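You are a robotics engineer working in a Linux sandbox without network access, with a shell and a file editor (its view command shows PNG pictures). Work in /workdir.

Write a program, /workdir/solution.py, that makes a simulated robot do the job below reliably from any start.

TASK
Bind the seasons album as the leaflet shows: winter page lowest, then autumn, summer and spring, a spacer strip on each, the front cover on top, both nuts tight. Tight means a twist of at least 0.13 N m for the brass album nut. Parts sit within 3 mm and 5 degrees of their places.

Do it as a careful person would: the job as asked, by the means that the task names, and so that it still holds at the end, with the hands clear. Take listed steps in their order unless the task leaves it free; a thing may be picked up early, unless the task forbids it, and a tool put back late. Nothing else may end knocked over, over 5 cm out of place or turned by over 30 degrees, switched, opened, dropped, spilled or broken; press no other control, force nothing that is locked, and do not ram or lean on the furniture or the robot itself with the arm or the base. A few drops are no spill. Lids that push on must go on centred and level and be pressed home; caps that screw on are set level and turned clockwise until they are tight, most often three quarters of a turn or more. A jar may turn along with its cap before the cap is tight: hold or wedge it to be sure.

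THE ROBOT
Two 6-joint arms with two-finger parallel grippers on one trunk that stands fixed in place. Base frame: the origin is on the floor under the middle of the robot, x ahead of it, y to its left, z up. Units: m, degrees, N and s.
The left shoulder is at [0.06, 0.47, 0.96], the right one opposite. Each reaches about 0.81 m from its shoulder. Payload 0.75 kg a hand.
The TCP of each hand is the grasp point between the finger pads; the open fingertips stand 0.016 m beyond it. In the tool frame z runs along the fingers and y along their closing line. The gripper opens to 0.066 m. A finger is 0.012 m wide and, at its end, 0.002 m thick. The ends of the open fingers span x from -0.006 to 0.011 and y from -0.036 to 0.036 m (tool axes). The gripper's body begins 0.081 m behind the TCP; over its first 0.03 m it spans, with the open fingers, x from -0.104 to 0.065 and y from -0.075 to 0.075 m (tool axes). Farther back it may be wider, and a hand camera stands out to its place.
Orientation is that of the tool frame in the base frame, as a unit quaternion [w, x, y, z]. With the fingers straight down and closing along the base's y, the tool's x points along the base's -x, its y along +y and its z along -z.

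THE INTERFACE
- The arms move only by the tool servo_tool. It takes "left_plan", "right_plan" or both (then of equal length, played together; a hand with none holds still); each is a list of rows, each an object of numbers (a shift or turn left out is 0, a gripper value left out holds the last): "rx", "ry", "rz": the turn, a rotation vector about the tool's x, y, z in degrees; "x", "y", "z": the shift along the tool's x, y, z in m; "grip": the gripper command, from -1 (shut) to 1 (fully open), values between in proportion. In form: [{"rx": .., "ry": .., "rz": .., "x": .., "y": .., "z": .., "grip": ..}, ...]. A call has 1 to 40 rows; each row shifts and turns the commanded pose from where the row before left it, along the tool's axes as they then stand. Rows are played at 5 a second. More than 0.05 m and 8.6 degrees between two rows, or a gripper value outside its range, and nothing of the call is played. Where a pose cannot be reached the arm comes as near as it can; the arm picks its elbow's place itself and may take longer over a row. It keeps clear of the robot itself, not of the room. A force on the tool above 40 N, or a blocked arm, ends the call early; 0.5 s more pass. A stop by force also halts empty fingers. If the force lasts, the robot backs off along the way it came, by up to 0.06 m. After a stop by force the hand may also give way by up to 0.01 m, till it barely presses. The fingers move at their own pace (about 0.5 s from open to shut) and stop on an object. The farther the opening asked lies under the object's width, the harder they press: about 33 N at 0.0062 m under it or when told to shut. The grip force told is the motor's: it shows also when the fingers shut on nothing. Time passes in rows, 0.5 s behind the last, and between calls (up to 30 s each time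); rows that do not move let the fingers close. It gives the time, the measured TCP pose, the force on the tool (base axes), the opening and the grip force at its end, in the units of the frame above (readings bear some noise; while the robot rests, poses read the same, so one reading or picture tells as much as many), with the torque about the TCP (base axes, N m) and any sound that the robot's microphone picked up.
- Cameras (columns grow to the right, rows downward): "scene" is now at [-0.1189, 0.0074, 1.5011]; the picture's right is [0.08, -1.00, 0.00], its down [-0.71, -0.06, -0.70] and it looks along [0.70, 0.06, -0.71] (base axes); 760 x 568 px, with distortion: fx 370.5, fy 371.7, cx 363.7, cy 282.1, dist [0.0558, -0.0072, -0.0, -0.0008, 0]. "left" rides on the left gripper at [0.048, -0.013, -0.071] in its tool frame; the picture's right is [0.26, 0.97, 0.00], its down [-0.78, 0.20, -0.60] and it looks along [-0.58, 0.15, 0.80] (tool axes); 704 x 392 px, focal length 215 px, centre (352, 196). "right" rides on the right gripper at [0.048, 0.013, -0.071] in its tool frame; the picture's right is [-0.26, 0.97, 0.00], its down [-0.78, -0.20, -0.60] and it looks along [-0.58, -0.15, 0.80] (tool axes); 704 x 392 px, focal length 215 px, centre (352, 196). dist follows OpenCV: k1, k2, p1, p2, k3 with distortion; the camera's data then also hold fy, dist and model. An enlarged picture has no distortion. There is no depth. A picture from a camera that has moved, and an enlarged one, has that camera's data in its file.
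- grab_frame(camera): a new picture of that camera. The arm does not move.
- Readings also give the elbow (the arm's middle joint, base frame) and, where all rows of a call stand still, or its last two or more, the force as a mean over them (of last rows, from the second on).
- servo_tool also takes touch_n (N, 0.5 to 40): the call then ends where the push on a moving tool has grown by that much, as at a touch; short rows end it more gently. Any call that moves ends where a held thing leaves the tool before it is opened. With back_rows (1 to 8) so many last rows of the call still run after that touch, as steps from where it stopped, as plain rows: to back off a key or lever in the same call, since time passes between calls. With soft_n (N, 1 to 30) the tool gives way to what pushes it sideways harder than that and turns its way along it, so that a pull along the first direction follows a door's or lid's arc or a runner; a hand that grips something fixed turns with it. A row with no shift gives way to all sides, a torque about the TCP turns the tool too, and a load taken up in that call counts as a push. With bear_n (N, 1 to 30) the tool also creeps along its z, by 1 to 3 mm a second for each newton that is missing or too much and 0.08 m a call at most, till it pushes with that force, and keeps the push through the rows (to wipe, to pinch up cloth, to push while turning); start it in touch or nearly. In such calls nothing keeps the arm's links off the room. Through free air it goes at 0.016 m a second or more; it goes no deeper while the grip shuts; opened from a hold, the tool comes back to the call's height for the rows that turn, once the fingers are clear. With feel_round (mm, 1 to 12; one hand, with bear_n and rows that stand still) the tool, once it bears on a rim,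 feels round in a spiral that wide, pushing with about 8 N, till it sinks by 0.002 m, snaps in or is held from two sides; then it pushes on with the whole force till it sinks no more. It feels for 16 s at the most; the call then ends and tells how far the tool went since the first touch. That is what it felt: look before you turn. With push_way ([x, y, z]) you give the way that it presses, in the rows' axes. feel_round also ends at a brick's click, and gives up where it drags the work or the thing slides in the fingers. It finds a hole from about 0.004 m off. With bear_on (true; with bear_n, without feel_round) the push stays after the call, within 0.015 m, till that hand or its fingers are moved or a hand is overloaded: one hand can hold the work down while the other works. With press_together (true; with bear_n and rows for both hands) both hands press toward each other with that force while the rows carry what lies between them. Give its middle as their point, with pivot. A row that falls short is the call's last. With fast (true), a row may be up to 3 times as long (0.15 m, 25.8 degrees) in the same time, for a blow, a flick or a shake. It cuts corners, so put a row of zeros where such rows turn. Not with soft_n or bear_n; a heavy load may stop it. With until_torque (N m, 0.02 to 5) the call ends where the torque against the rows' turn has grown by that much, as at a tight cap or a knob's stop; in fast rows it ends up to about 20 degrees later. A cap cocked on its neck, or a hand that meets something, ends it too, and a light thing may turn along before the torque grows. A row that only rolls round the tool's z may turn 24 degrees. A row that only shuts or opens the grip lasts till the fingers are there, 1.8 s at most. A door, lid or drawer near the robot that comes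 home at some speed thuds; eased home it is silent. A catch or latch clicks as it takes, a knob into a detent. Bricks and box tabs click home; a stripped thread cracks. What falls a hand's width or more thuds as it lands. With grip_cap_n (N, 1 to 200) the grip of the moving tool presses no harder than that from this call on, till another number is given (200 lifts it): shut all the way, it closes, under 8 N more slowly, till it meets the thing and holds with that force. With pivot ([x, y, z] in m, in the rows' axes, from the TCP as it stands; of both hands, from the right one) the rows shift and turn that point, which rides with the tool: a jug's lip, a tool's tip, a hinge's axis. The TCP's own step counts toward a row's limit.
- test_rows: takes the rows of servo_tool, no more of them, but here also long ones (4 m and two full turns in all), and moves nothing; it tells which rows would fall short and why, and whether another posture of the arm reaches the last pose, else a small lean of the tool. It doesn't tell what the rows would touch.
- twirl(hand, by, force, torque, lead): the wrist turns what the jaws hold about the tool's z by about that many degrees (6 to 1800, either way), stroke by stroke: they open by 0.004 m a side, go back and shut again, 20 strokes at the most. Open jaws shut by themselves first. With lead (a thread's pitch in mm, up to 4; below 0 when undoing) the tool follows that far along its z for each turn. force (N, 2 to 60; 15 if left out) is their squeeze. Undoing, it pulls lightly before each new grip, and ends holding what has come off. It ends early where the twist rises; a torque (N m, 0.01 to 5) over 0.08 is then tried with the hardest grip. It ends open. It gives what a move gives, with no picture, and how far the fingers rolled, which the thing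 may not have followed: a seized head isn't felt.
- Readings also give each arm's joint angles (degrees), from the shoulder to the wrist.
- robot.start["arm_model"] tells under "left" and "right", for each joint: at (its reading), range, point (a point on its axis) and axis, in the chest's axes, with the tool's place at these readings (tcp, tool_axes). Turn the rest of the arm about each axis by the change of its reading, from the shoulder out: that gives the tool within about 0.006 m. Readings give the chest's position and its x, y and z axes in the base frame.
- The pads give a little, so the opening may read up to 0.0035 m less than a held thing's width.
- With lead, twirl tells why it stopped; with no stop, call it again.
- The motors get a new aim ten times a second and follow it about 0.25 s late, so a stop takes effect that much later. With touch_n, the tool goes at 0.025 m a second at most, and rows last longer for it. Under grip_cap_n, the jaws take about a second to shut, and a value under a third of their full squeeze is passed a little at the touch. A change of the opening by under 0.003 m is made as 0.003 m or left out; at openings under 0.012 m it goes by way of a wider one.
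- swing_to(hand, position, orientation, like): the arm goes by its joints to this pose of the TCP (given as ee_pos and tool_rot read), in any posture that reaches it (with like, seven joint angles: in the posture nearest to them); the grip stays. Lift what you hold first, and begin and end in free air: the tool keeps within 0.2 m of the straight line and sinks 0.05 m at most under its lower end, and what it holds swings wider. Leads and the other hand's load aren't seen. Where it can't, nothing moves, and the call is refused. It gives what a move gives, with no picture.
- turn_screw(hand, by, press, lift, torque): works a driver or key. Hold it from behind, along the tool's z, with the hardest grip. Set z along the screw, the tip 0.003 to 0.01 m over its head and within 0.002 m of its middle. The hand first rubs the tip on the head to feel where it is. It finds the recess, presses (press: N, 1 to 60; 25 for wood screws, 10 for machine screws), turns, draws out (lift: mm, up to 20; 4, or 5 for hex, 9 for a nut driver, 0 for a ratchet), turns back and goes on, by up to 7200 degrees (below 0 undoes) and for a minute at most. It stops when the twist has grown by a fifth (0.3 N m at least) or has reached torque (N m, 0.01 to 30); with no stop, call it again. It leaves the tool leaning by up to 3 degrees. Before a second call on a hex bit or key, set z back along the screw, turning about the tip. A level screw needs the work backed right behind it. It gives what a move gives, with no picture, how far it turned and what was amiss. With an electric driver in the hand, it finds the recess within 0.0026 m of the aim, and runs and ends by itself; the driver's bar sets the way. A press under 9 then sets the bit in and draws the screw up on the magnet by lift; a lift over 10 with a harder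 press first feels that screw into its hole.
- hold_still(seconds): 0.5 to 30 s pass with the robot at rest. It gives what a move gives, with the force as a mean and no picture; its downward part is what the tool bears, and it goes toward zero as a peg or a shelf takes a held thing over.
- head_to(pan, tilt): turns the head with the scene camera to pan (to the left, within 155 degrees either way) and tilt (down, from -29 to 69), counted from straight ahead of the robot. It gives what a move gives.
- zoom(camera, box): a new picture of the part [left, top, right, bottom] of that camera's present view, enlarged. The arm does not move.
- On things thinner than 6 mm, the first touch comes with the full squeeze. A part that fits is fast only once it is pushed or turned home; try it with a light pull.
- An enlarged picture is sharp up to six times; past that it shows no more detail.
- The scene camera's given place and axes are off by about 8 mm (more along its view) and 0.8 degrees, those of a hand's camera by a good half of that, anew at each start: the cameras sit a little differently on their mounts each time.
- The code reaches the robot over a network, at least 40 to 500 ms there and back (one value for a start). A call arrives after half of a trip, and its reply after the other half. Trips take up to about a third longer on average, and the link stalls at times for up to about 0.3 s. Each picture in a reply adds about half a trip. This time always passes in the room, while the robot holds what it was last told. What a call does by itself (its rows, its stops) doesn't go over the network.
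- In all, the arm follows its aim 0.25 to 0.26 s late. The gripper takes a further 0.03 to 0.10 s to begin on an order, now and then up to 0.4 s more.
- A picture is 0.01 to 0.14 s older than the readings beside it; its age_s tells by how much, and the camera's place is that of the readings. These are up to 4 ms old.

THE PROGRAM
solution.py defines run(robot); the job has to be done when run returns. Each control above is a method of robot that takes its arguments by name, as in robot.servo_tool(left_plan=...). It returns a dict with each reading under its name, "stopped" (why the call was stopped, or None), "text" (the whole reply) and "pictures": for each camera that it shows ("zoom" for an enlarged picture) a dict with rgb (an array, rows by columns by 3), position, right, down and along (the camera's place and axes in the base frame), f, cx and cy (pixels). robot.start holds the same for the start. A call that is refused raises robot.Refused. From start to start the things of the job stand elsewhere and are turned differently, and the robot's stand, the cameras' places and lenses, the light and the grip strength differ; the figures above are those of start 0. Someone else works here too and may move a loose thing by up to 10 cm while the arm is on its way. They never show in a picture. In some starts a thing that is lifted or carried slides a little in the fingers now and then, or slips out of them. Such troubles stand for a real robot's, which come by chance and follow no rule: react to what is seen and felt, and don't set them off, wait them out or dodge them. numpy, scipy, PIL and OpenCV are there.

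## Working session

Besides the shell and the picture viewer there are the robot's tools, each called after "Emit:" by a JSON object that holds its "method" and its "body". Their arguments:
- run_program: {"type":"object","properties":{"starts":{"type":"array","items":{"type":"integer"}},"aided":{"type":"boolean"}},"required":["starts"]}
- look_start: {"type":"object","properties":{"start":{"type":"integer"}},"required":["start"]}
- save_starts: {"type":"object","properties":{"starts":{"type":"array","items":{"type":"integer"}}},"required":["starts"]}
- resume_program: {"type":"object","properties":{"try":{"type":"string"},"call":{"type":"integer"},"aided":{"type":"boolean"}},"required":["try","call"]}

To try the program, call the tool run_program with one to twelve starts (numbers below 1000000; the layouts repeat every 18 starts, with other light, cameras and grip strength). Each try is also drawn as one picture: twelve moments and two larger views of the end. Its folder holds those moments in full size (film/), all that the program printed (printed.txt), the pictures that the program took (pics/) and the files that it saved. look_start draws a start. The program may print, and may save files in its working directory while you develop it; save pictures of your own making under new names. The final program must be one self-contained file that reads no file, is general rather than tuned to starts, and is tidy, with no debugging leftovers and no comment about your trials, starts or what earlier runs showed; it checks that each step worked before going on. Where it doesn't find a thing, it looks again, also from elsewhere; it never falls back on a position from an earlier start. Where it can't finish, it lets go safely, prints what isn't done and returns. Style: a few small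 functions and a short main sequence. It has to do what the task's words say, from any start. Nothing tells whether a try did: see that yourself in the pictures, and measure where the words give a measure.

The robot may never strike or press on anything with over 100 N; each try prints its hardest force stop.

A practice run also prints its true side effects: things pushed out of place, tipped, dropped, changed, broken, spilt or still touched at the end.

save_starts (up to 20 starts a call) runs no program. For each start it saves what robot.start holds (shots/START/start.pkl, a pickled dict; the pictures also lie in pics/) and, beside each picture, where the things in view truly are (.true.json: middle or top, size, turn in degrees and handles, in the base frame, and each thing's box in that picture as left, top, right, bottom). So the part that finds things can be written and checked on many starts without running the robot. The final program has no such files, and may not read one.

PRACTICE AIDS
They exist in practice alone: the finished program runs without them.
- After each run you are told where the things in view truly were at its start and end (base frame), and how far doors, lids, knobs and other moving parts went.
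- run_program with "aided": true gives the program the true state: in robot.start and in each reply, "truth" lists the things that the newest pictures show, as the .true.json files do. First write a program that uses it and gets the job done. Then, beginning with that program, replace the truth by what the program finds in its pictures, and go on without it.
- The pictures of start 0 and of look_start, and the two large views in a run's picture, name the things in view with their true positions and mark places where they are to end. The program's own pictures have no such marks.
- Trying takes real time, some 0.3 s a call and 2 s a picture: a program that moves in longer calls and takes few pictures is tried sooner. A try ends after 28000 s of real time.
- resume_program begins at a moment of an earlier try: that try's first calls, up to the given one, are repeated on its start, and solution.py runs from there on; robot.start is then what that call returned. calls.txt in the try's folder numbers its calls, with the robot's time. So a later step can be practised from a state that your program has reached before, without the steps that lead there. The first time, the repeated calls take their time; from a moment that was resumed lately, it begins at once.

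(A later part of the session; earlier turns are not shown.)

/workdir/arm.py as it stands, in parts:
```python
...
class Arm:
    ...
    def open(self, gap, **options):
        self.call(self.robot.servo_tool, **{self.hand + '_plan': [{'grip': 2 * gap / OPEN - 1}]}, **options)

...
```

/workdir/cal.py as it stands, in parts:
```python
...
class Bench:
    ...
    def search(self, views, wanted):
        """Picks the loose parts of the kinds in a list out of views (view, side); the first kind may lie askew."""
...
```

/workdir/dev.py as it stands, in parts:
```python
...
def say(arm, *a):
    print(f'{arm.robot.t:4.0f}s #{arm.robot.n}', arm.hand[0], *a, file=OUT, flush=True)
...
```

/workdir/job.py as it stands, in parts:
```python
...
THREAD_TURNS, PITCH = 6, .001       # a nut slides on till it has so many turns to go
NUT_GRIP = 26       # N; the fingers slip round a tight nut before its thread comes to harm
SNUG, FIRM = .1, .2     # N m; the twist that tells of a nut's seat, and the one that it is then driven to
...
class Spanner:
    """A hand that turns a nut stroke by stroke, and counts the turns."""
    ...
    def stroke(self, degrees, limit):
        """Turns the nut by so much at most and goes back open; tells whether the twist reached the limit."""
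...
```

```bash
cd /workdir && cat > s8.py <<'EOF'
import re,glob,sys,numpy as np
for d in sorted(glob.glob(f'runs/{sys.argv[1]}_*')):
    tot=None;out=[];free=[]
    for l in open(d+'/say.txt'):
        if 'plan stroke' in l: out.append('\n  '+l.split('plan stroke')[1].strip()+':');tot=None;free=[];continue
        if ' gap ' in l: force=float(l.split()[-1])
        if ' roll ' in l:
            roll=float(l.split()[4])
            if '[]' not in l: out.append(l.split('[',1)[1][:80].strip())
        if 'CAP' in l or 'DRIVEN' in l: out.append('\n      '+' '.join(l.split()[3:]))
        m=re.search(r'stroke (\d+) ([\d.]+) turned (-?\d+) (\S+) \[(.*?)\] .*\], (-?[\d.]+), (\d+)\)\](.*)',l)
        if not m: continue
        a,y=float(m[3]),float(m[6])
        if tot is None: tot=a;step=a
        else: step=(prev-y+90)%360-90;tot+=step
        prev=y
        if tot<2070: free.append(roll);continue
        if free: out.append(f'free {np.mean(free):.2f}±{np.std(free):.2f}');free=[]
        out.append(f'[{force:.0f}N {m[2]}{"!" if "stopped" in m[8] else ""} {tot:.0f} r{roll:.2f}]')
    print(d,' '.join(out))
EOF
python3 s8.py 040
```

```text
runs/040_start107 
  150 lean 14: free -0.11±0.04 [26N 0.1 2102 r-0.09] [26N 0.1 2131 r-0.09] [24N 0.1 2161 r-0.15] [24N 0.1! 2169 r0.19] [26N 0.2 2192 r-0.33] [24N 0.2 2193 r-0.29] [24N 0.1! 2192 r0.18] [24N 0.2 2193 r-0.34] [24N 0.2 2193 r-0.34] 
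      DRIVEN True 
      CAP 26 [26N 0.13! 2195 r0.16] [26N 0.13 2198 r-0.23] [25N 0.13! 2197 r0.25] [25N 0.16 2198 r-0.25] [25N 0.16 2198 r-0.28] [26N 1 2198 r-0.25] [25N 1 2198 r-0.22] [26N 1 2198 r-0.30] 
      CAP 200 [33N 0.13! 2198 r0.23] [32N 0.16! 2198 r0.28] [33N 0.2! 2199 r0.23] [33N 0.25 2203 r-0.16] [33N 1 2204 r-0.29] [33N 1 2204 r-0.13] [33N 1 2204 r-0.21] 
  170 lean 0: free -0.15±0.03 [24N 0.1 2091 r-0.14] [24N 0.1 2121 r-0.10] [26N 0.1 2150 r-0.08] [26N 0.1 2180 r-0.23] [26N 0.1! 2188 r0.17] [24N 0.2 2203 r-0.30] [26N 0.2 2204 r-0.32] [24N 0.1! 2203 r0.20] [24N 0.2 2204 r-0.27] [24N 0.2 2204 r-0.26] 
      DRIVEN True 
      CAP 26 [24N 0.13! 2204 r0.17] [24N 0.13 2204 r-0.30] [25N 0.13! 2205 r0.23] [25N 0.16 2205 r-0.29] [24N 0.16! 2205 r0.14] [24N 1 2205 r-0.31] [26N 1 2205 r-0.33] [24N 1 2206 r-0.30] 
      CAP 200 [33N 0.13! 2206 r0.27] [33N 0.16! 2207 r0.26] [33N 0.2! 2208 r0.16] [33N 0.25! 2209 r0.20] [33N 1 2210 r-0.37] [33N 1 2211 r-0.46] [33N 1 2211 r-0.45]
runs/040_start9 
  170 lean 10: free -0.13±0.02 [22N 0.1 2079 r-0.09] [22N 0.1 2107 r-0.10] [22N 0.1 2134 r-0.14] [22N 0.1! 2156 r0.16] [22N 0.2 2185 r-0.21] [22N 0.2 2195 r-0.10] [22N 0.1! 2194 r0.18] [22N 0.2 2196 r-0.15] [22N 0.2 2196 r-0.11] 
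      DRIVEN True 
      CAP 26 [22N 0.13! 2196 r0.14] [22N 0.13! 2196 r0.21] [22N 0.13! 2195 r0.21] [22N 0.16! 2195 r0.20] [22N 0.16! 2196 r0.14] [22N 1 2196 r-0.14] [22N 1 2196 r-0.09] [22N 1 2197 r-0.16] 
      CAP 200 [22N 0.13! 2196 r0.25] [22N 0.16! 2196 r0.12] [22N 0.2 2197 r-0.19] [22N 0.25 2197 r-0.13] [22N 1 2198 r-0.11] [22N 1 2197 r-0.13] [22N 1 2196 r-0.17] 
  170 lean 0: free -0.09±0.02 [22N 0.1 2082 r-0.12] [22N 0.1 2112 r-0.13] [22N 0.1 2141 r-0.12] [22N 0.1! 2146 r0.16] [22N 0.2 2173 r-0.17] [22N 0.2 2195 r-0.29] [22N 0.1! 2195 r0.18] [22N 0.2 2195 r-0.30] [23N 0.2 2195 r-0.32] 
      DRIVEN True 
      CAP 26 [22N 0.13! 2196 r0.17] [22N 0.13! 2196 r0.23] [22N 0.13! 2196 r0.18] [22N 0.16! 2196 r0.16] [22N 0.16 2196 r-0.26] [22N 1 2196 r-0.29] [22N 1 2196 r-0.28] [22N 1 2197 r-0.29] 
      CAP 200 [22N 0.13! 2197 r0.23] [22N 0.16 2197 r-0.28] [23N 0.2 2197 r-0.24] [22N 0.25 2198 r-0.25] [22N 1 2198 r-0.27] [22N 1 2198 r-0.25] [22N 1 2198 r-0.24]
```

```bash
cd /workdir && sed -i 's/^NUT_GRIP = 26 /NUT_GRIP = 30 /' job.py && cat > exp5.py <<'EOF'
AIDED = True
_drive = Spanner.drive
def drive(self):
    ok = _drive(self)
    say(self.arm, 'DRIVEN', ok)
    for limit in (.13, .13, .16, 1, 1, .13, 1, 1):
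        self.stroke(30, limit)
    return ok
Spanner.drive = drive
EOF
./mk.sh kin.py dev.py vis.py arm.py cal.py plan.py job.py exp5.py
```

```text
1347 solution.py
```

Emit:
{"method": "run_program", "body": {"starts": [166,162,165,159], "aided": true}}

```text
start 166: the program ran to its end; ended at 2025 s after 1073 calls; force stops 0; side effects: none; picture: runs/041_start166/film.png
truly, at the start (base frame, m): winter page middle [0.444, 0.285, 0.763], turned -90.0 degrees; spacer strip middle [0.556, -0.185, 0.753], turned -90.0 degrees; autumn page middle [0.556, 0.12, 0.763], turned -90.0 degrees; spacer strip middle [0.556, -0.24, 0.753], turned -90.0 degrees; summer page middle [0.556, 0.285, 0.763], turned -90.0 degrees; spacer strip middle [0.556, -0.295, 0.753], turned -90.0 degrees; spring page middle [0.444, -0.22, 0.763], turned -90.0 degrees; spacer strip middle [0.556, -0.35, 0.753], turned -90.0 degrees; album front cover middle [0.444, 0.12, 0.764], turned -90.0 degrees; brass album nut middle [0.436, -0.344, 0.754], turned 14.0 degrees; brass album nut middle [0.454, -0.4, 0.754], turned -90.0 degrees; album board middle [0.496, -0.05, 0.748], turned -90.0 degrees; album back cover middle [0.556, -0.05, 0.782], turned -90.0 degrees; album leaflet middle [0.724, 0.01, 0.876], turned -90.0 degrees
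truly, at the end (base frame, m): winter page middle [0.557, -0.05, 0.759], turned -90.0 degrees; spacer strip middle [0.557, 0.006, 0.796], turned 89.0 degrees; autumn page middle [0.557, -0.051, 0.771], turned -90.0 degrees; spacer strip middle [0.557, 0.005, 0.76], turned 90.0 degrees; summer page middle [0.557, -0.05, 0.783], turned -90.0 degrees; spacer strip middle [0.557, 0.005, 0.772], turned 90.0 degrees; spring page middle [0.557, -0.05, 0.795], turned -90.0 degrees; spacer strip middle [0.557, 0.006, 0.784], turned 90.0 degrees; album front cover middle [0.556, -0.05, 0.808], turned -91.0 degrees; brass album nut middle [0.527, 0.006, 0.81], turned 73.0 degrees; brass album nut middle [0.587, 0.005, 0.81], turned 120.0 degrees; card offcut middle [0.425, 0.64, 0.741], turned -125.0 degrees; glitter jar middle [0.52, 0.66, 0.768], turned -80.0 degrees; glue bottle middle [0.6, 0.65, 0.8], turned -110.0 degrees; chipboard tag middle [0.645, -0.52, 0.8], turned -90.0 degrees; half-made scrapbook page middle [0.49, -0.745, 0.74], its own corners [[0.406, -0.68, 0.74], [0.425, -0.829, 0.74], [0.574, -0.81, 0.74], [0.555, -0.661, 0.74]], 100% lying open
Once more, as the strip is not where it should be.
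Once more, as the cover did not go over the posts.
The album is bound.

start 162: the program ran to its end; ended at 2006 s after 999 calls; force stops 0; side effects: none; picture: runs/041_start162/film.png
truly, at the start (base frame, m): winter page middle [0.494, 0.385, 0.763], turned -90.0 degrees; spacer strip middle [0.606, -0.085, 0.753], turned -90.0 degrees; autumn page middle [0.606, 0.22, 0.763], turned -90.0 degrees; spacer strip middle [0.606, -0.14, 0.753], turned -90.0 degrees; summer page middle [0.606, 0.385, 0.763], turned -90.0 degrees; spacer strip middle [0.606, -0.195, 0.753], turned -90.0 degrees; spring page middle [0.494, -0.12, 0.763], turned -90.0 degrees; spacer strip middle [0.606, -0.25, 0.753], turned -90.0 degrees; album front cover middle [0.477, 0.161, 0.763], turned 97.0 degrees; brass album nut middle [0.504, -0.24, 0.754], turned -90.0 degrees; brass album nut middle [0.492, -0.288, 0.754], turned 77.0 degrees; half-made scrapbook page middle [0.54, -0.645, 0.74], its own corners [[0.456, -0.58, 0.74], [0.474, -0.729, 0.74], [0.623, -0.711, 0.74], [0.605, -0.562, 0.74]], 100% lying open; album board middle [0.546, 0.05, 0.748], turned -90.0 degrees; album back cover middle [0.606, 0.05, 0.782], turned -90.0 degrees; flat card middle [0.709, -0.59, 0.8], turned 0.0 degrees; flat card middle [0.731, -0.59, 0.8], turned 0.0 degrees
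truly, at the end (base frame, m): winter page middle [0.606, 0.049, 0.759], turned -90.0 degrees; spacer strip middle [0.607, 0.106, 0.796], turned -90.0 degrees; autumn page middle [0.606, 0.05, 0.771], turned -91.0 degrees; spacer strip middle [0.607, 0.106, 0.784], turned -91.0 degrees; summer page middle [0.606, 0.05, 0.783], turned -91.0 degrees; spacer strip middle [0.607, 0.106, 0.772], turned -91.0 degrees; spring page middle [0.606, 0.05, 0.795], turned -91.0 degrees; spacer strip middle [0.607, 0.106, 0.76], turned -90.0 degrees; album front cover middle [0.607, 0.05, 0.808], turned -90.0 degrees; brass album nut middle [0.577, 0.106, 0.81], turned -152.0 degrees; brass album nut middle [0.637, 0.106, 0.81], turned 174.0 degrees; half-made scrapbook page middle [0.54, -0.645, 0.74], its own corners [[0.456, -0.58, 0.74], [0.474, -0.729, 0.74], [0.623, -0.711, 0.74], [0.605, -0.562, 0.74]], 100% lying open; card offcut middle [0.475, 0.74, 0.741], turned -125.0 degrees
The album is bound.

start 165: the program ran to its end; ended at 1766 s after 935 calls; force stops 0; side effects: none; picture: runs/041_start165/film.png
truly, at the start (base frame, m): winter page middle [0.394, 0.285, 0.763], turned -90.0 degrees; spacer strip middle [0.506, -0.185, 0.753], turned -90.0 degrees; autumn page middle [0.506, 0.12, 0.763], turned -90.0 degrees; spacer strip middle [0.506, -0.24, 0.753], turned -90.0 degrees; summer page middle [0.506, 0.285, 0.763], turned -90.0 degrees; spacer strip middle [0.506, -0.295, 0.753], turned -90.0 degrees; spring page middle [0.394, -0.22, 0.763], turned -90.0 degrees; spacer strip middle [0.506, -0.35, 0.753], turned -90.0 degrees; album front cover middle [0.394, 0.12, 0.764], turned -90.0 degrees; brass album nut middle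 [0.404, -0.34, 0.754], turned -90.0 degrees; brass album nut middle [0.404, -0.4, 0.754], turned -90.0 degrees; album board middle [0.446, -0.05, 0.748], turned -90.0 degrees; album back cover middle [0.506, -0.05, 0.782], turned -90.0 degrees; album leaflet middle [0.674, 0.01, 0.876], turned -90.0 degrees; word stamp middle [0.62, -0.28, 0.777], turned -90.0 degrees; craft mat middle [0.67, -0.03, 0.741], turned -90.0 degrees
truly, at the end (base frame, m): winter page middle [0.506, -0.05, 0.759], turned -90.0 degrees; spacer strip middle [0.506, 0.006, 0.76], turned -90.0 degrees; autumn page middle [0.506, -0.05, 0.771], turned -90.0 degrees; spacer strip middle [0.506, 0.006, 0.772], turned -90.0 degrees; summer page middle [0.506, -0.05, 0.783], turned -90.0 degrees; spacer strip middle [0.506, 0.006, 0.796], turned -90.0 degrees; spring page middle [0.506, -0.05, 0.795], turned -90.0 degrees; spacer strip middle [0.506, 0.006, 0.784], turned -90.0 degrees; album front cover middle [0.506, -0.05, 0.808], turned -90.0 degrees; brass album nut middle [0.476, 0.006, 0.81], turned 172.0 degrees; brass album nut middle [0.536, 0.006, 0.81], turned 4.0 degrees; card offcut middle [0.375, 0.64, 0.741], turned -125.0 degrees; glitter jar middle [0.47, 0.66, 0.768], turned -80.0 degrees; chipboard tag middle [0.594, -0.52, 0.8], turned -90.0 degrees; glue bottle middle [0.55, 0.65, 0.8], turned -110.0 degrees; chipboard tag middle [0.616, -0.52, 0.8], turned -90.0 degrees
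Once more, as the strip is not where it should be.
The album is bound.

start 159: the program ran to its end; ended at 1811 s after 898 calls; force stops 0; side effects: none; picture: runs/041_start159/film.png
truly, at the start (base frame, m): winter page middle [0.394, 0.335, 0.763], turned -90.0 degrees; spacer strip middle [0.506, -0.135, 0.753], turned -90.0 degrees; autumn page middle [0.506, 0.17, 0.763], turned -90.0 degrees; spacer strip middle [0.506, -0.19, 0.753], turned -90.0 degrees; summer page middle [0.506, 0.335, 0.763], turned -90.0 degrees; spacer strip middle [0.506, -0.245, 0.753], turned -90.0 degrees; spring page middle [0.394, -0.17, 0.763], turned -90.0 degrees; spacer strip middle [0.506, -0.3, 0.753], turned -90.0 degrees; album front cover middle [0.38, 0.139, 0.763], turned -1.0 degrees; brass album nut middle [0.404, -0.29, 0.754], turned -90.0 degrees; brass album nut middle [0.404, -0.35, 0.754], turned -90.0 degrees; album board middle [0.446, 0.0, 0.748], turned -90.0 degrees; album back cover middle [0.506, 0.0, 0.782], turned -90.0 degrees; album leaflet middle [0.674, 0.06, 0.876], turned -90.0 degrees
truly, at the end (base frame, m): winter page middle [0.506, -0.001, 0.759], turned -90.0 degrees; spacer strip middle [0.507, 0.055, 0.772], turned 90.0 degrees; autumn page middle [0.506, -0.001, 0.771], turned -90.0 degrees; spacer strip middle [0.507, 0.055, 0.76], turned 90.0 degrees; summer page middle [0.507, -0.001, 0.783], turned -90.0 degrees; spacer strip middle [0.506, 0.055, 0.784], turned 90.0 degrees; spring page middle [0.506, -0.001, 0.795], turned -90.0 degrees; spacer strip middle [0.507, 0.055, 0.796], turned 90.0 degrees; album front cover middle [0.507, -0.001, 0.808], turned -90.0 degrees; brass album nut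 middle [0.536, 0.055, 0.81], turned -173.0 degrees; brass album nut middle [0.476, 0.055, 0.81], turned -175.0 degrees; card offcut middle [0.375, 0.69, 0.741], turned -125.0 degrees; half-made scrapbook page middle [0.44, -0.695, 0.74], its own corners [[0.356, -0.63, 0.74], [0.374, -0.779, 0.74], [0.523, -0.761, 0.74], [0.505, -0.612, 0.74]], 100% lying open; chipboard tag middle [0.594, -0.47, 0.8], turned -90.0 degrees; glitter jar middle [0.47, 0.71, 0.768], turned -80.0 degrees; chipboard tag middle [0.616, -0.47, 0.8], turned -90.0 degrees
The album is bound.
```

```bash
cd /workdir && python3 s8.py 041 | sed -E 's/ r-?[0-9.]+\]/]/g; s/\[[0-9]+N /[/2g'; grep -n -B32 "did not go over" runs/041_start166/say.txt | grep -E "plan|stage|TROUBLE|put|gap" | cut -c1-140; awk '/plan cover/{f=1} f&&/plan|stage|TROUBLE|put /{print} /plan nut/{exit}' runs/041_start166/say.txt | cut -c1-130
```

```text
runs/041_start159 
  100 lean 28: free -0.07±0.04 [21N 0.1 2080] [0.1 2109] [0.1! 2137] [0.2 2164] [0.2 2176] [0.1! 2175] [0.2 2176] [0.2 2176] 
      DRIVEN True [21N 0.13! 2174] [0.13! 2176] [0.16 2176] [1 2178] [1 2176] [0.13! 2175] [1 2187] [1 2186] 
  140 lean 14: free -0.12±0.03 [21N 0.1 2081] [0.1 2112] [0.1! 2142] [0.2 2172] [0.2 2175] [0.1 2178] [0.1! 2177] [0.2 2181] [0.2 2182] 
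      DRIVEN True [21N 0.13! 2181] [0.13 2182] [0.16 2182] [1 2182] [1 2182] [0.13! 2182] [1 2183] [1 2183]
runs/041_start162 
  80 lean 41: free -0.00±0.05 [24N 0.1 2078] [0.1 2108] [0.1 2138] [0.1 2167] [0.1! 2180] [0.2 2195] [0.2! 2200] [0.1! 2201] [0.2! 2203] [0.2 2203] 
      DRIVEN True [24N 0.13! 2203] [0.13! 2203] [0.16 2222] [1 2221] [1 2221] [0.13! 2220] [1 2220] [1 2219] 
  100 lean 28: 
      DRIVEN True
runs/041_start165 
  80 lean 35: free -0.02±0.04 [32N 0.1 2075] [0.1 2105] [0.1! 2124] [0.2 2151] [0.2 2178] [0.1! 2180] [0.2 2187] [0.2 2189] [0.1! 2188] [0.2! 2188] [0.2! 2189] 
      DRIVEN True [32N 0.13! 2189] [0.13! 2189] [0.16! 2189] [1 2190] [1 2190] [0.13! 2189] [1 2190] [1 2190] 
  110 lean 28: 
      DRIVEN True
runs/041_start166 
  70 lean 46: free -0.01±0.06 [20N 0.1 2098] [0.1 2129] [0.1! 2159] [0.2 2179] [0.2 2181] [0.1 2210] [0.1! 2238] [0.2 2237] [0.2 2237] 
      DRIVEN True [20N 0.13 2237] [0.13 2237] [0.16 2237] [1 2237] [1 2237] [0.13 2237] [1 2237] [1 2237] 
  90 lean 35: 
      DRIVEN True
308- 945s #498 r stage 8 [ 1.97  2.11 13.93  1.97  2.54 13.36]
312- 954s #503 r stage 8 [ 1.97  1.75 13.78  1.97  2.04 13.2 ]
315- 961s #507 r stage 8 [ 1.54  1.98 13.89  1.54  2.03 13.55]
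319- 970s #512 r stage 8 [ 1.88  1.69 12.54  1.88  1.67 11.79]
324- 981s #518 r stage 8 [ 2.22  1.95 13.97  2.22  2.24 13.44]
329- 992s #524 r stage 8 [ 1.54  3.47 14.18  1.54  3.92 13.68]
332- 999s #528 r stage 8 [ 1.62  1.42 14.49  1.63  1.7  13.17]
335-1006s #532 r stage 8 [ 0.74  1.87 14.37  0.74  1.73 13.69]
336-1008s #534 r gap 0.0318 19.8
338-1015s #537 r put [-1.1  -0.63  0.35 -0.26  0.28 -0.08]
339:1024s #541 l TROUBLE the cover did not go over the posts
 883s #467 r plan cover 0.062 0.82 True [443.31 121.73 758.97] tilt 0 yaw -90 -90 lean 35 az 139
 920s #484 r stage 8 [ 1.65  1.63 13.26  1.65  1.66 12.45]
 927s #488 r stage 8 [ 2.16  1.6  13.12  2.16  1.75 12.55]
 938s #494 r stage 8 [ 0.72  2.93 13.76  0.72  2.98 13.3 ]
 945s #498 r stage 8 [ 1.97  2.11 13.93  1.97  2.54 13.36]
 954s #503 r stage 8 [ 1.97  1.75 13.78  1.97  2.04 13.2 ]
 961s #507 r stage 8 [ 1.54  1.98 13.89  1.54  2.03 13.55]
 970s #512 r stage 8 [ 1.88  1.69 12.54  1.88  1.67 11.79]
 981s #518 r stage 8 [ 2.22  1.95 13.97  2.22  2.24 13.44]
 992s #524 r stage 8 [ 1.54  3.47 14.18  1.54  3.92 13.68]
 999s #528 r stage 8 [ 1.62  1.42 14.49  1.63  1.7  13.17]
1006s #532 r stage 8 [ 0.74  1.87 14.37  0.74  1.73 13.69]
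1015s #537 r put [-1.1  -0.63  0.35 -0.26  0.28 -0.08]
1024s #541 l TROUBLE the cover did not go over the posts
1024s #544 r plan cover 0.062 0.83 True [415.19 -45.75 750.97] tilt 0 yaw -120 -90 lean 28 az 90
1059s #561 r stage 8 [-0.2   0.2   8.15 -0.2   0.12  8.13]
1062s #563 r stage 0 [0.16 1.19 1.72 0.16 1.14 2.13]
1065s #565 r stage -3 [2.38 1.45 2.24 2.38 1.61 2.5 ]
1073s #569 r stage -3 [ 0.97  1.19 -0.34  0.97  1.44 -0.7 ]
1083s #576 r plan nut 0.042 0.73 True [ 454.43 -398.44  756.93] tilt 0 yaw -90 -135 lean 41 az 180
```

```bash
cd /workdir && cat > s9.py <<'EOF'
import re,sys,numpy as np
for d in sys.argv[1:]:
    print(d);n=0;prev={};rows=[]
    for l in open(f'runs/{d}/say.txt'):
        if 'plan stroke' in l:
            n+=1;rows.append(l.split('plan stroke')[1].strip());last=None
        if 'line up' in l: rows.append('   line up')
        if ' gap ' in l: gap=l.split()[4]
        if ' back ' in l and rows and rows[-1].endswith('|'): rows[-1]+=' back '+' '.join(f'{float(v):.1f}' for v in l.split('[')[1].strip('] \n').split())
        m=re.search(r'stroke (\d+) ([\d.]+) turned (-?\d+) (\S+) \[(.*?)\] \[\(\[(.*?)\], (-?[\d.]+), (\d+)\)\](.*)',l)
        if m:
            y=float(m[7]);step=None if last is None else (last-y+90)%360-90;last=y
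            if n==1 and (float(m[4])>5.85 or float(m[4])<.5): rows.append(f'  {m[2]}{"!" if "stop" in m[9] else ""} hand {m[3]} nut {step} gap {gap} end '+' '.join(f'{float(v):.1f}' for v in m[5].split())+f' t{m[8]} |')
        if n==2: break
    print('\n'.join(rows[:-1]))
EOF
python3 s9.py 041_start166 041_start162 041_start159
```

```text
041_start166
70 lean 46
  0.1 hand 70 nut None gap 0.0206 end 0.4 0.1 0.8 t0 | back 0.8 1.8 0.2
  0.1 hand 70 nut 66.0 gap 0.021 end 0.6 -1.0 1.0 t0 | back 1.3 0.9 -0.9
  0.1 hand 29 nut 30.0 gap 0.0206 end 0.1 0.5 -3.6 t0 | back -0.8 0.1 -4.0
  0.1 hand 30 nut 31.0 gap 0.0206 end -0.2 -0.0 -4.0 t0 | back -0.5 1.5 -3.7
  0.1! hand 30 nut 30.0 gap 0.0206 end 0.4 0.2 -3.7 t0 | back -2.2 2.1 -3.7
  0.2 hand 29 nut 20.0 gap 0.0206 end -0.4 0.4 -3.0 t0 | back -0.6 3.4 -3.6
  0.2 hand 30 nut 2.0 gap 0.021 end -0.1 0.3 -3.1 t0 | back -1.5 2.9 -3.9
  0.1 hand 29 nut 29.0 gap 0.021 end -0.4 0.8 -3.8 t0 | back -1.2 1.6 -3.8
  0.1! hand 29 nut 28.0 gap 0.021 end -0.4 0.8 -3.9 t0 | back -1.0 3.5 -3.7
  0.2 hand 30 nut -1.0 gap 0.021 end 0.4 -0.0 -3.3 t0 | back -1.6 2.1 -4.0
  0.2 hand 30 nut 0.0 gap 0.021 end 1.1 -0.4 -3.2 t0 | back -0.3 1.7 -3.1
  0.13 hand 30 nut 0.0 gap 0.021 end 0.2 0.4 -2.9 t0 | back -0.3 1.8 -3.2
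  0.13 hand 30 nut 0.0 gap 0.021 end 0.4 0.3 -2.0 t0 | back -0.6 1.2 -1.1
  0.16 hand 30 nut 0.0 gap 0.021 end 1.6 -0.4 -0.5 t0 | back -0.3 0.5 -0.4
  1 hand 30 nut 0.0 gap 0.021 end 1.0 -0.3 0.2 t0 | back -0.4 0.4 0.1
  1 hand 29 nut 0.0 gap 0.021 end 1.7 -0.5 0.4 t0 | back 0.4 0.9 -1.0
  0.13 hand 30 nut 0.0 gap 0.021 end 1.1 -0.0 -0.1 t0 | back 0.5 -0.4 0.4
  1 hand 29 nut 0.0 gap 0.021 end 2.1 -1.1 1.6 t0 | back -0.7 0.1 0.4
  1 hand 29 nut 0.0 gap 0.021 end 1.2 -0.7 0.7 t0 | back -0.6 -0.5 0.5
041_start162
80 lean 41
  0.1 hand 80 nut None gap 0.0207 end -0.6 0.1 0.8 t0 | back -0.1 1.4 0.8
  0.1 hand 80 nut 80.0 gap 0.0207 end 0.0 -0.4 0.4 t0 | back 0.1 1.0 0.5
  0.1 hand 30 nut 30.0 gap 0.0211 end 0.9 -0.5 -0.1 t1 | back -0.4 0.2 -1.2
  0.1 hand 29 nut 29.0 gap 0.0211 end 0.7 -0.3 -1.3 t0 | back -0.4 0.1 -0.2
  0.1! hand 26 nut 13.0 gap 0.0211 end -0.5 0.1 -0.1 t0 | back 0.9 1.8 -2.9
  0.2 hand 30 nut 15.0 gap 0.0207 end -0.2 0.0 -3.1 t0 | back 0.1 1.3 -3.1
  0.2! hand 20 nut 5.0 gap 0.0211 end -0.9 0.3 -2.5 t0 | back -0.7 -0.6 -3.7
  0.1! hand 28 nut 1.0 gap 0.0211 end -0.6 0.4 -3.0 t0 | back 0.2 -0.2 -3.5
  0.2! hand 24 nut 2.0 gap 0.0211 end -1.6 0.6 -2.8 t0 | back 0.6 -0.0 -3.5
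  0.2 hand 29 nut 0.0 gap 0.0211 end 0.4 -0.3 -3.3 t0 | back 0.9 1.4 -2.9
  0.13! hand 22 nut 0.0 gap 0.0211 end 0.0 -0.1 -1.9 t0 | back 2.0 1.5 -3.0
  0.13! hand 27 nut 0.0 gap 0.0211 end 0.6 -0.1 -2.9 t0 | back 0.3 -0.3 -3.4
  0.16 hand 30 nut 19.0 gap 0.0211 end 0.9 -0.3 -3.7 t0 | back 0.8 1.2 -3.1
  1 hand 30 nut -1.0 gap 0.0207 end 0.3 -0.1 -2.8 t0 | back 0.5 0.5 -3.7
  1 hand 30 nut 0.0 gap 0.0207 end -0.7 0.3 -3.2 t0 | back 0.5 0.5 -2.4
  0.13! hand 10 nut -1.0 gap 0.0207 end -0.9 0.1 -1.6 t0 | back 1.4 1.1 -3.0
  1 hand 30 nut 0.0 gap 0.0207 end 0.7 -0.3 -3.6 t0 | back 1.5 0.9 -3.2
  1 hand 30 nut -1.0 gap 0.0207 end 0.7 -0.2 -3.4 t0 | back 0.8 0.1 -3.5
041_start159
100 lean 28
  0.1 hand 100 nut None gap 0.0208 end -0.6 -0.4 0.1 t0 | back 0.6 1.1 -0.5
  0.1 hand 30 nut 29.0 gap 0.0207 end 1.4 -0.3 -0.7 t0 | back 1.0 0.8 -1.0
  0.1! hand 29 nut 28.0 gap 0.0206 end 1.6 -0.4 -1.1 t0 | back -2.4 0.8 -2.7
  0.2 hand 29 nut 27.0 gap 0.0206 end -1.0 0.2 -2.7 t0 | back -0.9 1.5 -2.8
  0.2 hand 30 nut 12.0 gap 0.0206 end 0.4 -0.5 -2.6 t0 | back -0.2 2.3 -2.5
  0.1! hand 10 nut -1.0 gap 0.0209 end -0.8 0.5 -2.1 t0 | back 0.3 1.5 -2.7
  0.2 hand 30 nut 1.0 gap 0.0209 end 1.5 -0.6 -2.8 t0 | back 1.4 1.1 -2.6
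  0.2 hand 30 nut 0.0 gap 0.0209 end 1.0 -0.3 -2.5 t0 | back -0.7 0.4 -2.2
  0.13! hand 9 nut -2.0 gap 0.0209 end -0.2 0.5 -1.7 t0 | back 0.4 0.6 -2.8
  0.13! hand 11 nut 2.0 gap 0.0208 end -0.2 0.2 -2.1 t0 | back 0.6 1.4 -2.7
  0.16 hand 29 nut 0.0 gap 0.0209 end -0.2 0.1 -2.8 t0 | back -1.9 0.8 -2.6
  1 hand 30 nut 2.0 gap 0.0209 end -0.8 -0.1 -2.8 t0 | back -1.1 0.8 -2.7
  1 hand 29 nut -2.0 gap 0.021 end -0.6 -0.0 -2.9 t0 | back -1.2 1.6 -2.9
  0.13! hand 13 nut -1.0 gap 0.0209 end -0.4 0.6 -2.7 t0 | back -0.8 0.2 -2.6
  1 hand 29 nut 12.0 gap 0.0209 end -0.4 -0.1 -2.6 t0 | back -0.1 1.3 -2.9
  1 hand 29 nut -1.0 gap 0.0209 end -0.1 -0.3 -2.7 t0 | back -1.1 -0.3 -2.9
```

```bash
cd /workdir && cat > s10.py <<'EOF'
import re,sys,glob
for d in sorted(glob.glob(f'runs/{sys.argv[1]}_*')):
    s=''
    for l in open(d+'/say.txt'):
        if 'plan stroke' in l: s+='\n  '+l.split('lean')[1].strip()+': '
        elif 'line up' in l: s+='L '
        elif ' stroke ' in l and 'stopped' in l: s+='!'
        elif ' back ' in l and 'sight' not in l and 'follow' not in l and 'seated' not in l: s+=f"{float(l.split('[')[1].strip('] '+chr(10)).split()[2]):.0f} ".replace('-0','0')
    print(d[5:],s)
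EOF
python3 s10.py 036; python3 s10.py 041 | head -12
```

```text
036_start107 
  14: 0 0 -1 -2 -2 -1 -2 0 -1 -1 -3 -3 -3 -3 !-3 -3 -3 !-3 -3 -3 !-3 -3 -3 
  0: 0 1 1 1 1 0 1 1 1 0 0 1 1 1 0 0 !0 -1 -1 !-1 !1 !-4 
036_start115 
  10: 1 0 0 0 0 -1 0 0 0 0 0 0 2 2 2 !-3 -4 -3 -3 !-4 -3 !-3 
  0: 0 0 1 1 0 0 1 1 1 0 0 -1 -1 0 0 !-2 -2 -2 -2 !0 -2 -1 
036_start149 
  10: 1 -1 0 0 1 0 1 0 1 1 1 1 1 0 0 !-3 -1 -2 !-5 !-3 -1 
  0: 1 0 1 0 1 0 0 1 0 0 0 0 0 0 0 !-1 -1 -1 !-1 -1 !1 
036_start159 
  28: 0 0 -1 -1 -1 0 0 1 -1 1 0 0 0 0 0 0 1 0 0 0 0 -2 0 !-3 !-3 -3 !-3 -3 -3 
  14: 0 0 -1 0 1 0 -2 0 -1 0 0 0 1 0 1 0 !-3 -3 -3 !-3 -4 -3 
036_start160 
  28: 0 0 0 -1 -1 -1 0 0 0 0 -1 -1 -1 -2 -2 -3 -3 -2 -4 -3 -3 !-3 -2 -1 -1 !-3 -2 -2 
  14: -1 0 0 0 0 0 1 0 -2 0 1 -1 -1 -1 1 0 !-3 -1 -1 !-4 -1 -2 
036_start161 
  14: 0 0 0 -1 0 0 0 0 0 1 0 1 1 1 !-3 -3 -3 !-4 !-3 -3 !-4 !-3 !-4 
  0: 0 0 0 1 1 1 1 1 1 1 1 1 1 1 2 !-2 -2 -1 !0 !0 !-1 
036_start162 
  41: L 0 1 -1 0 0 -1 -1 0 1 0 -1 -1 -1 0 1 0 0 0 1 2 1 0 1 2 1 1 1 !-3 -2 -2 !-3 -3 -3 
  28: -1 -1 1 0 0 -1 -2 -2 0 0 -1 -1 0 0 0 1 0 0 -1 0 0 0 -1 1 !-3 !-3 -3 
036_start163 
  28: -1 -1 0 -1 0 0 0 0 0 0 0 0 0 0 0 0 1 1 1 2 3 2 !-4 -3 -3 -2 !-4 -4 -4 
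  14: -1 0 0 0 0 0 1 1 0 1 1 1 0 0 0 1 1 !-3 -2 -1 -1 !-3 -1 -1 
036_start164 
  14: -2 -1 -1 0 0 0 0 0 -1 1 -1 -1 0 0 0 0 0 1 0 !-3 -2 -1 
  0: 0 -1 1 0 0 1 1 0 0 1 1 1 0 0 0 !-2 -2 -1 !0 -2 -1 
036_start165 
  35: L 0 0 0 1 0 0 0 -1 -1 -1 0 0 0 -1 1 0 0 -1 0 0 1 1 -1 1 -1 0 1 !-2 -3 -1 !-3 -2 -3 
  28: 1 0 0 0 0 0 0 -1 0 -2 -2 -2 -2 -3 -2 -4 -4 -4 -5 -5 -5 -5 -4 -5 !-3 -1 -3 
036_start166 
  41: -2 -1 -1 -1 0 0 0 0 0 0 0 -1 -1 1 1 0 0 0 0 0 0 0 0 -1 0 1 0 0 -1 -2 -2 -2 -4 -4 -4 -3 -3 -1 -2 !-4 -3 -3 
  35: 1 0 0 1 0 0 0 0 0 1 0 0 0 0 0 0 1 -1 -1 -2 -1 -1 -2 -1 -2 0 !-3 -3 -1 !-4 -3 -2 
036_start167 
  10: 0 0 0 1 1 -1 0 1 0 1 1 2 2 2 3 3 2 !-4 -1 -1 
  0: 0 0 1 0 0 1 0 0 0 1 0 0 1 -1 1 0 !-3 0 0 !0 -2 -1 
041_start159 
  28: 0 0 -1 1 0 0 -1 0 -1 1 1 1 0 0 0 -1 0 0 1 0 -1 -1 !-3 -3 -2 !-3 -3 -2 !-3 !-3 -3 -3 -3 !-3 -3 -3 
  14: -1 0 0 -1 1 0 -1 1 2 1 0 1 0 -1 1 0 !-3 -2 -1 0 !-4 -3 -3 !-3 -3 -3 -4 -3 !-2 -3 -3 
041_start162 
  41: 1 1 0 0 1 1 0 0 1 1 0 1 0 0 1 1 0 0 2 0 1 0 1 0 1 -1 0 -1 0 !-3 -3 !-4 !-4 !-3 -3 !-3 !-3 -3 -4 -2 !-3 -3 -3 
  28: 1 0 0 -1 -1 -2 -2 -3 -3 -3 -3 -2 -2 -1 -2 -1 -1 -1 -2 -2 -2 -1 -2 !-2 -3 !-2 !-4 -1 -2 !-4 !-4 -2 -1 -1 !-3 -1 -1 
041_start165 
  35: L 0 1 0 0 0 0 0 0 0 1 -1 0 -1 0 -1 1 0 0 -1 -1 0 -1 0 0 0 0 0 !-4 -2 -2 !-5 -3 -2 !-5 !-5 !-4 !-5 !-4 !-5 -4 -4 !-5 -5 -6 
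  28: 1 0 -1 1 0 0 1 -1 1 0 -1 -1 -2 -3 -3 -4 -4 -3 -5 -3 -3 -2 !-4 -1 -2 !-2 -4 !-2 !-3 !-3 !-3 -3 -4 !-4 -3 -4 
041_start166 
  46: 0 -1 0 0 -1 -1 1 0 0 0 0 0 0 0 -1 -1 0 -3 0 -3 -4 -3 -2 -4 -4 -4 -4 -4 -4 -4 -4 -4 !-4 -4 -4 -4 !-4 -4 -3 -3 -1 0 0 -1 0 0 1 
  35: -2 -2 0 0 0 0 0 0 1 1 0 1 0 0 0 0 1 1 0 -1 0 0 0 1 0 0 1 !-4 -3 -2 -2 !-4 -4 -4 -4 -3 -4 -4 
```

```bash
cd /workdir; ls; cat mk.sh; wc -l kin.py vis.py arm.py cal.py plan.py job.py dev.py dev0.py
```

```text
__pycache__
_e.py
a1.py
a2.py
a3.py
a4.py
a5.py
a6.py
a7.py
an1.py
an2.py
an3.py
an4.py
arm.py
body.py
c1.npy
c1.py
c2.py
c3.py
c4.py
c5.py
c6.py
cal.py
cal1.pkl
cal3.pkl
cal8.pkl
dbg.py
dev.py
dev0.py
drop.py
e2.py
e3.py
e4.py
e5.py
ed.py
exp.py
exp2.py
exp3.py
exp4.py
exp5.py
job.py
kin.py
l1.py
lg.py
mk.sh
mont.py
n1.py
n2.py
n3.py
o0.txt
o1.txt
old
p1.py
p2.py
p3.py
p4.py
p5.py
p6.py
p7.py
path.py
pics
plan.py
pr.sh
probe.py
probe2.py
q1.py
q2.py
q3.py
q4.py
r1.py
r2.py
rect.py
runs
s1.py
s10.py
s2.py
s3.py
s4.py
s5.py
s6.py
s7.py
s8.py
s9.py
say.txt
see.py
shots
solution.py
start0
t1.py
t2.py
t3.py
t4.py
t5.py
t6.py
t7.py
t8.py
t9.py
v
vis.py
#!/bin/bash
cat "$@" | grep -v '^from \(kin\|vis\|see\|arm\|plan\|cal\|dev0\) import' > solution.py; python3 -m py_compile solution.py && wc -l solution.py
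  135 kin.py
  255 vis.py
  182 arm.py
  275 cal.py
  132 plan.py
  326 job.py
   40 dev.py
    2 dev0.py
 1347 total
```

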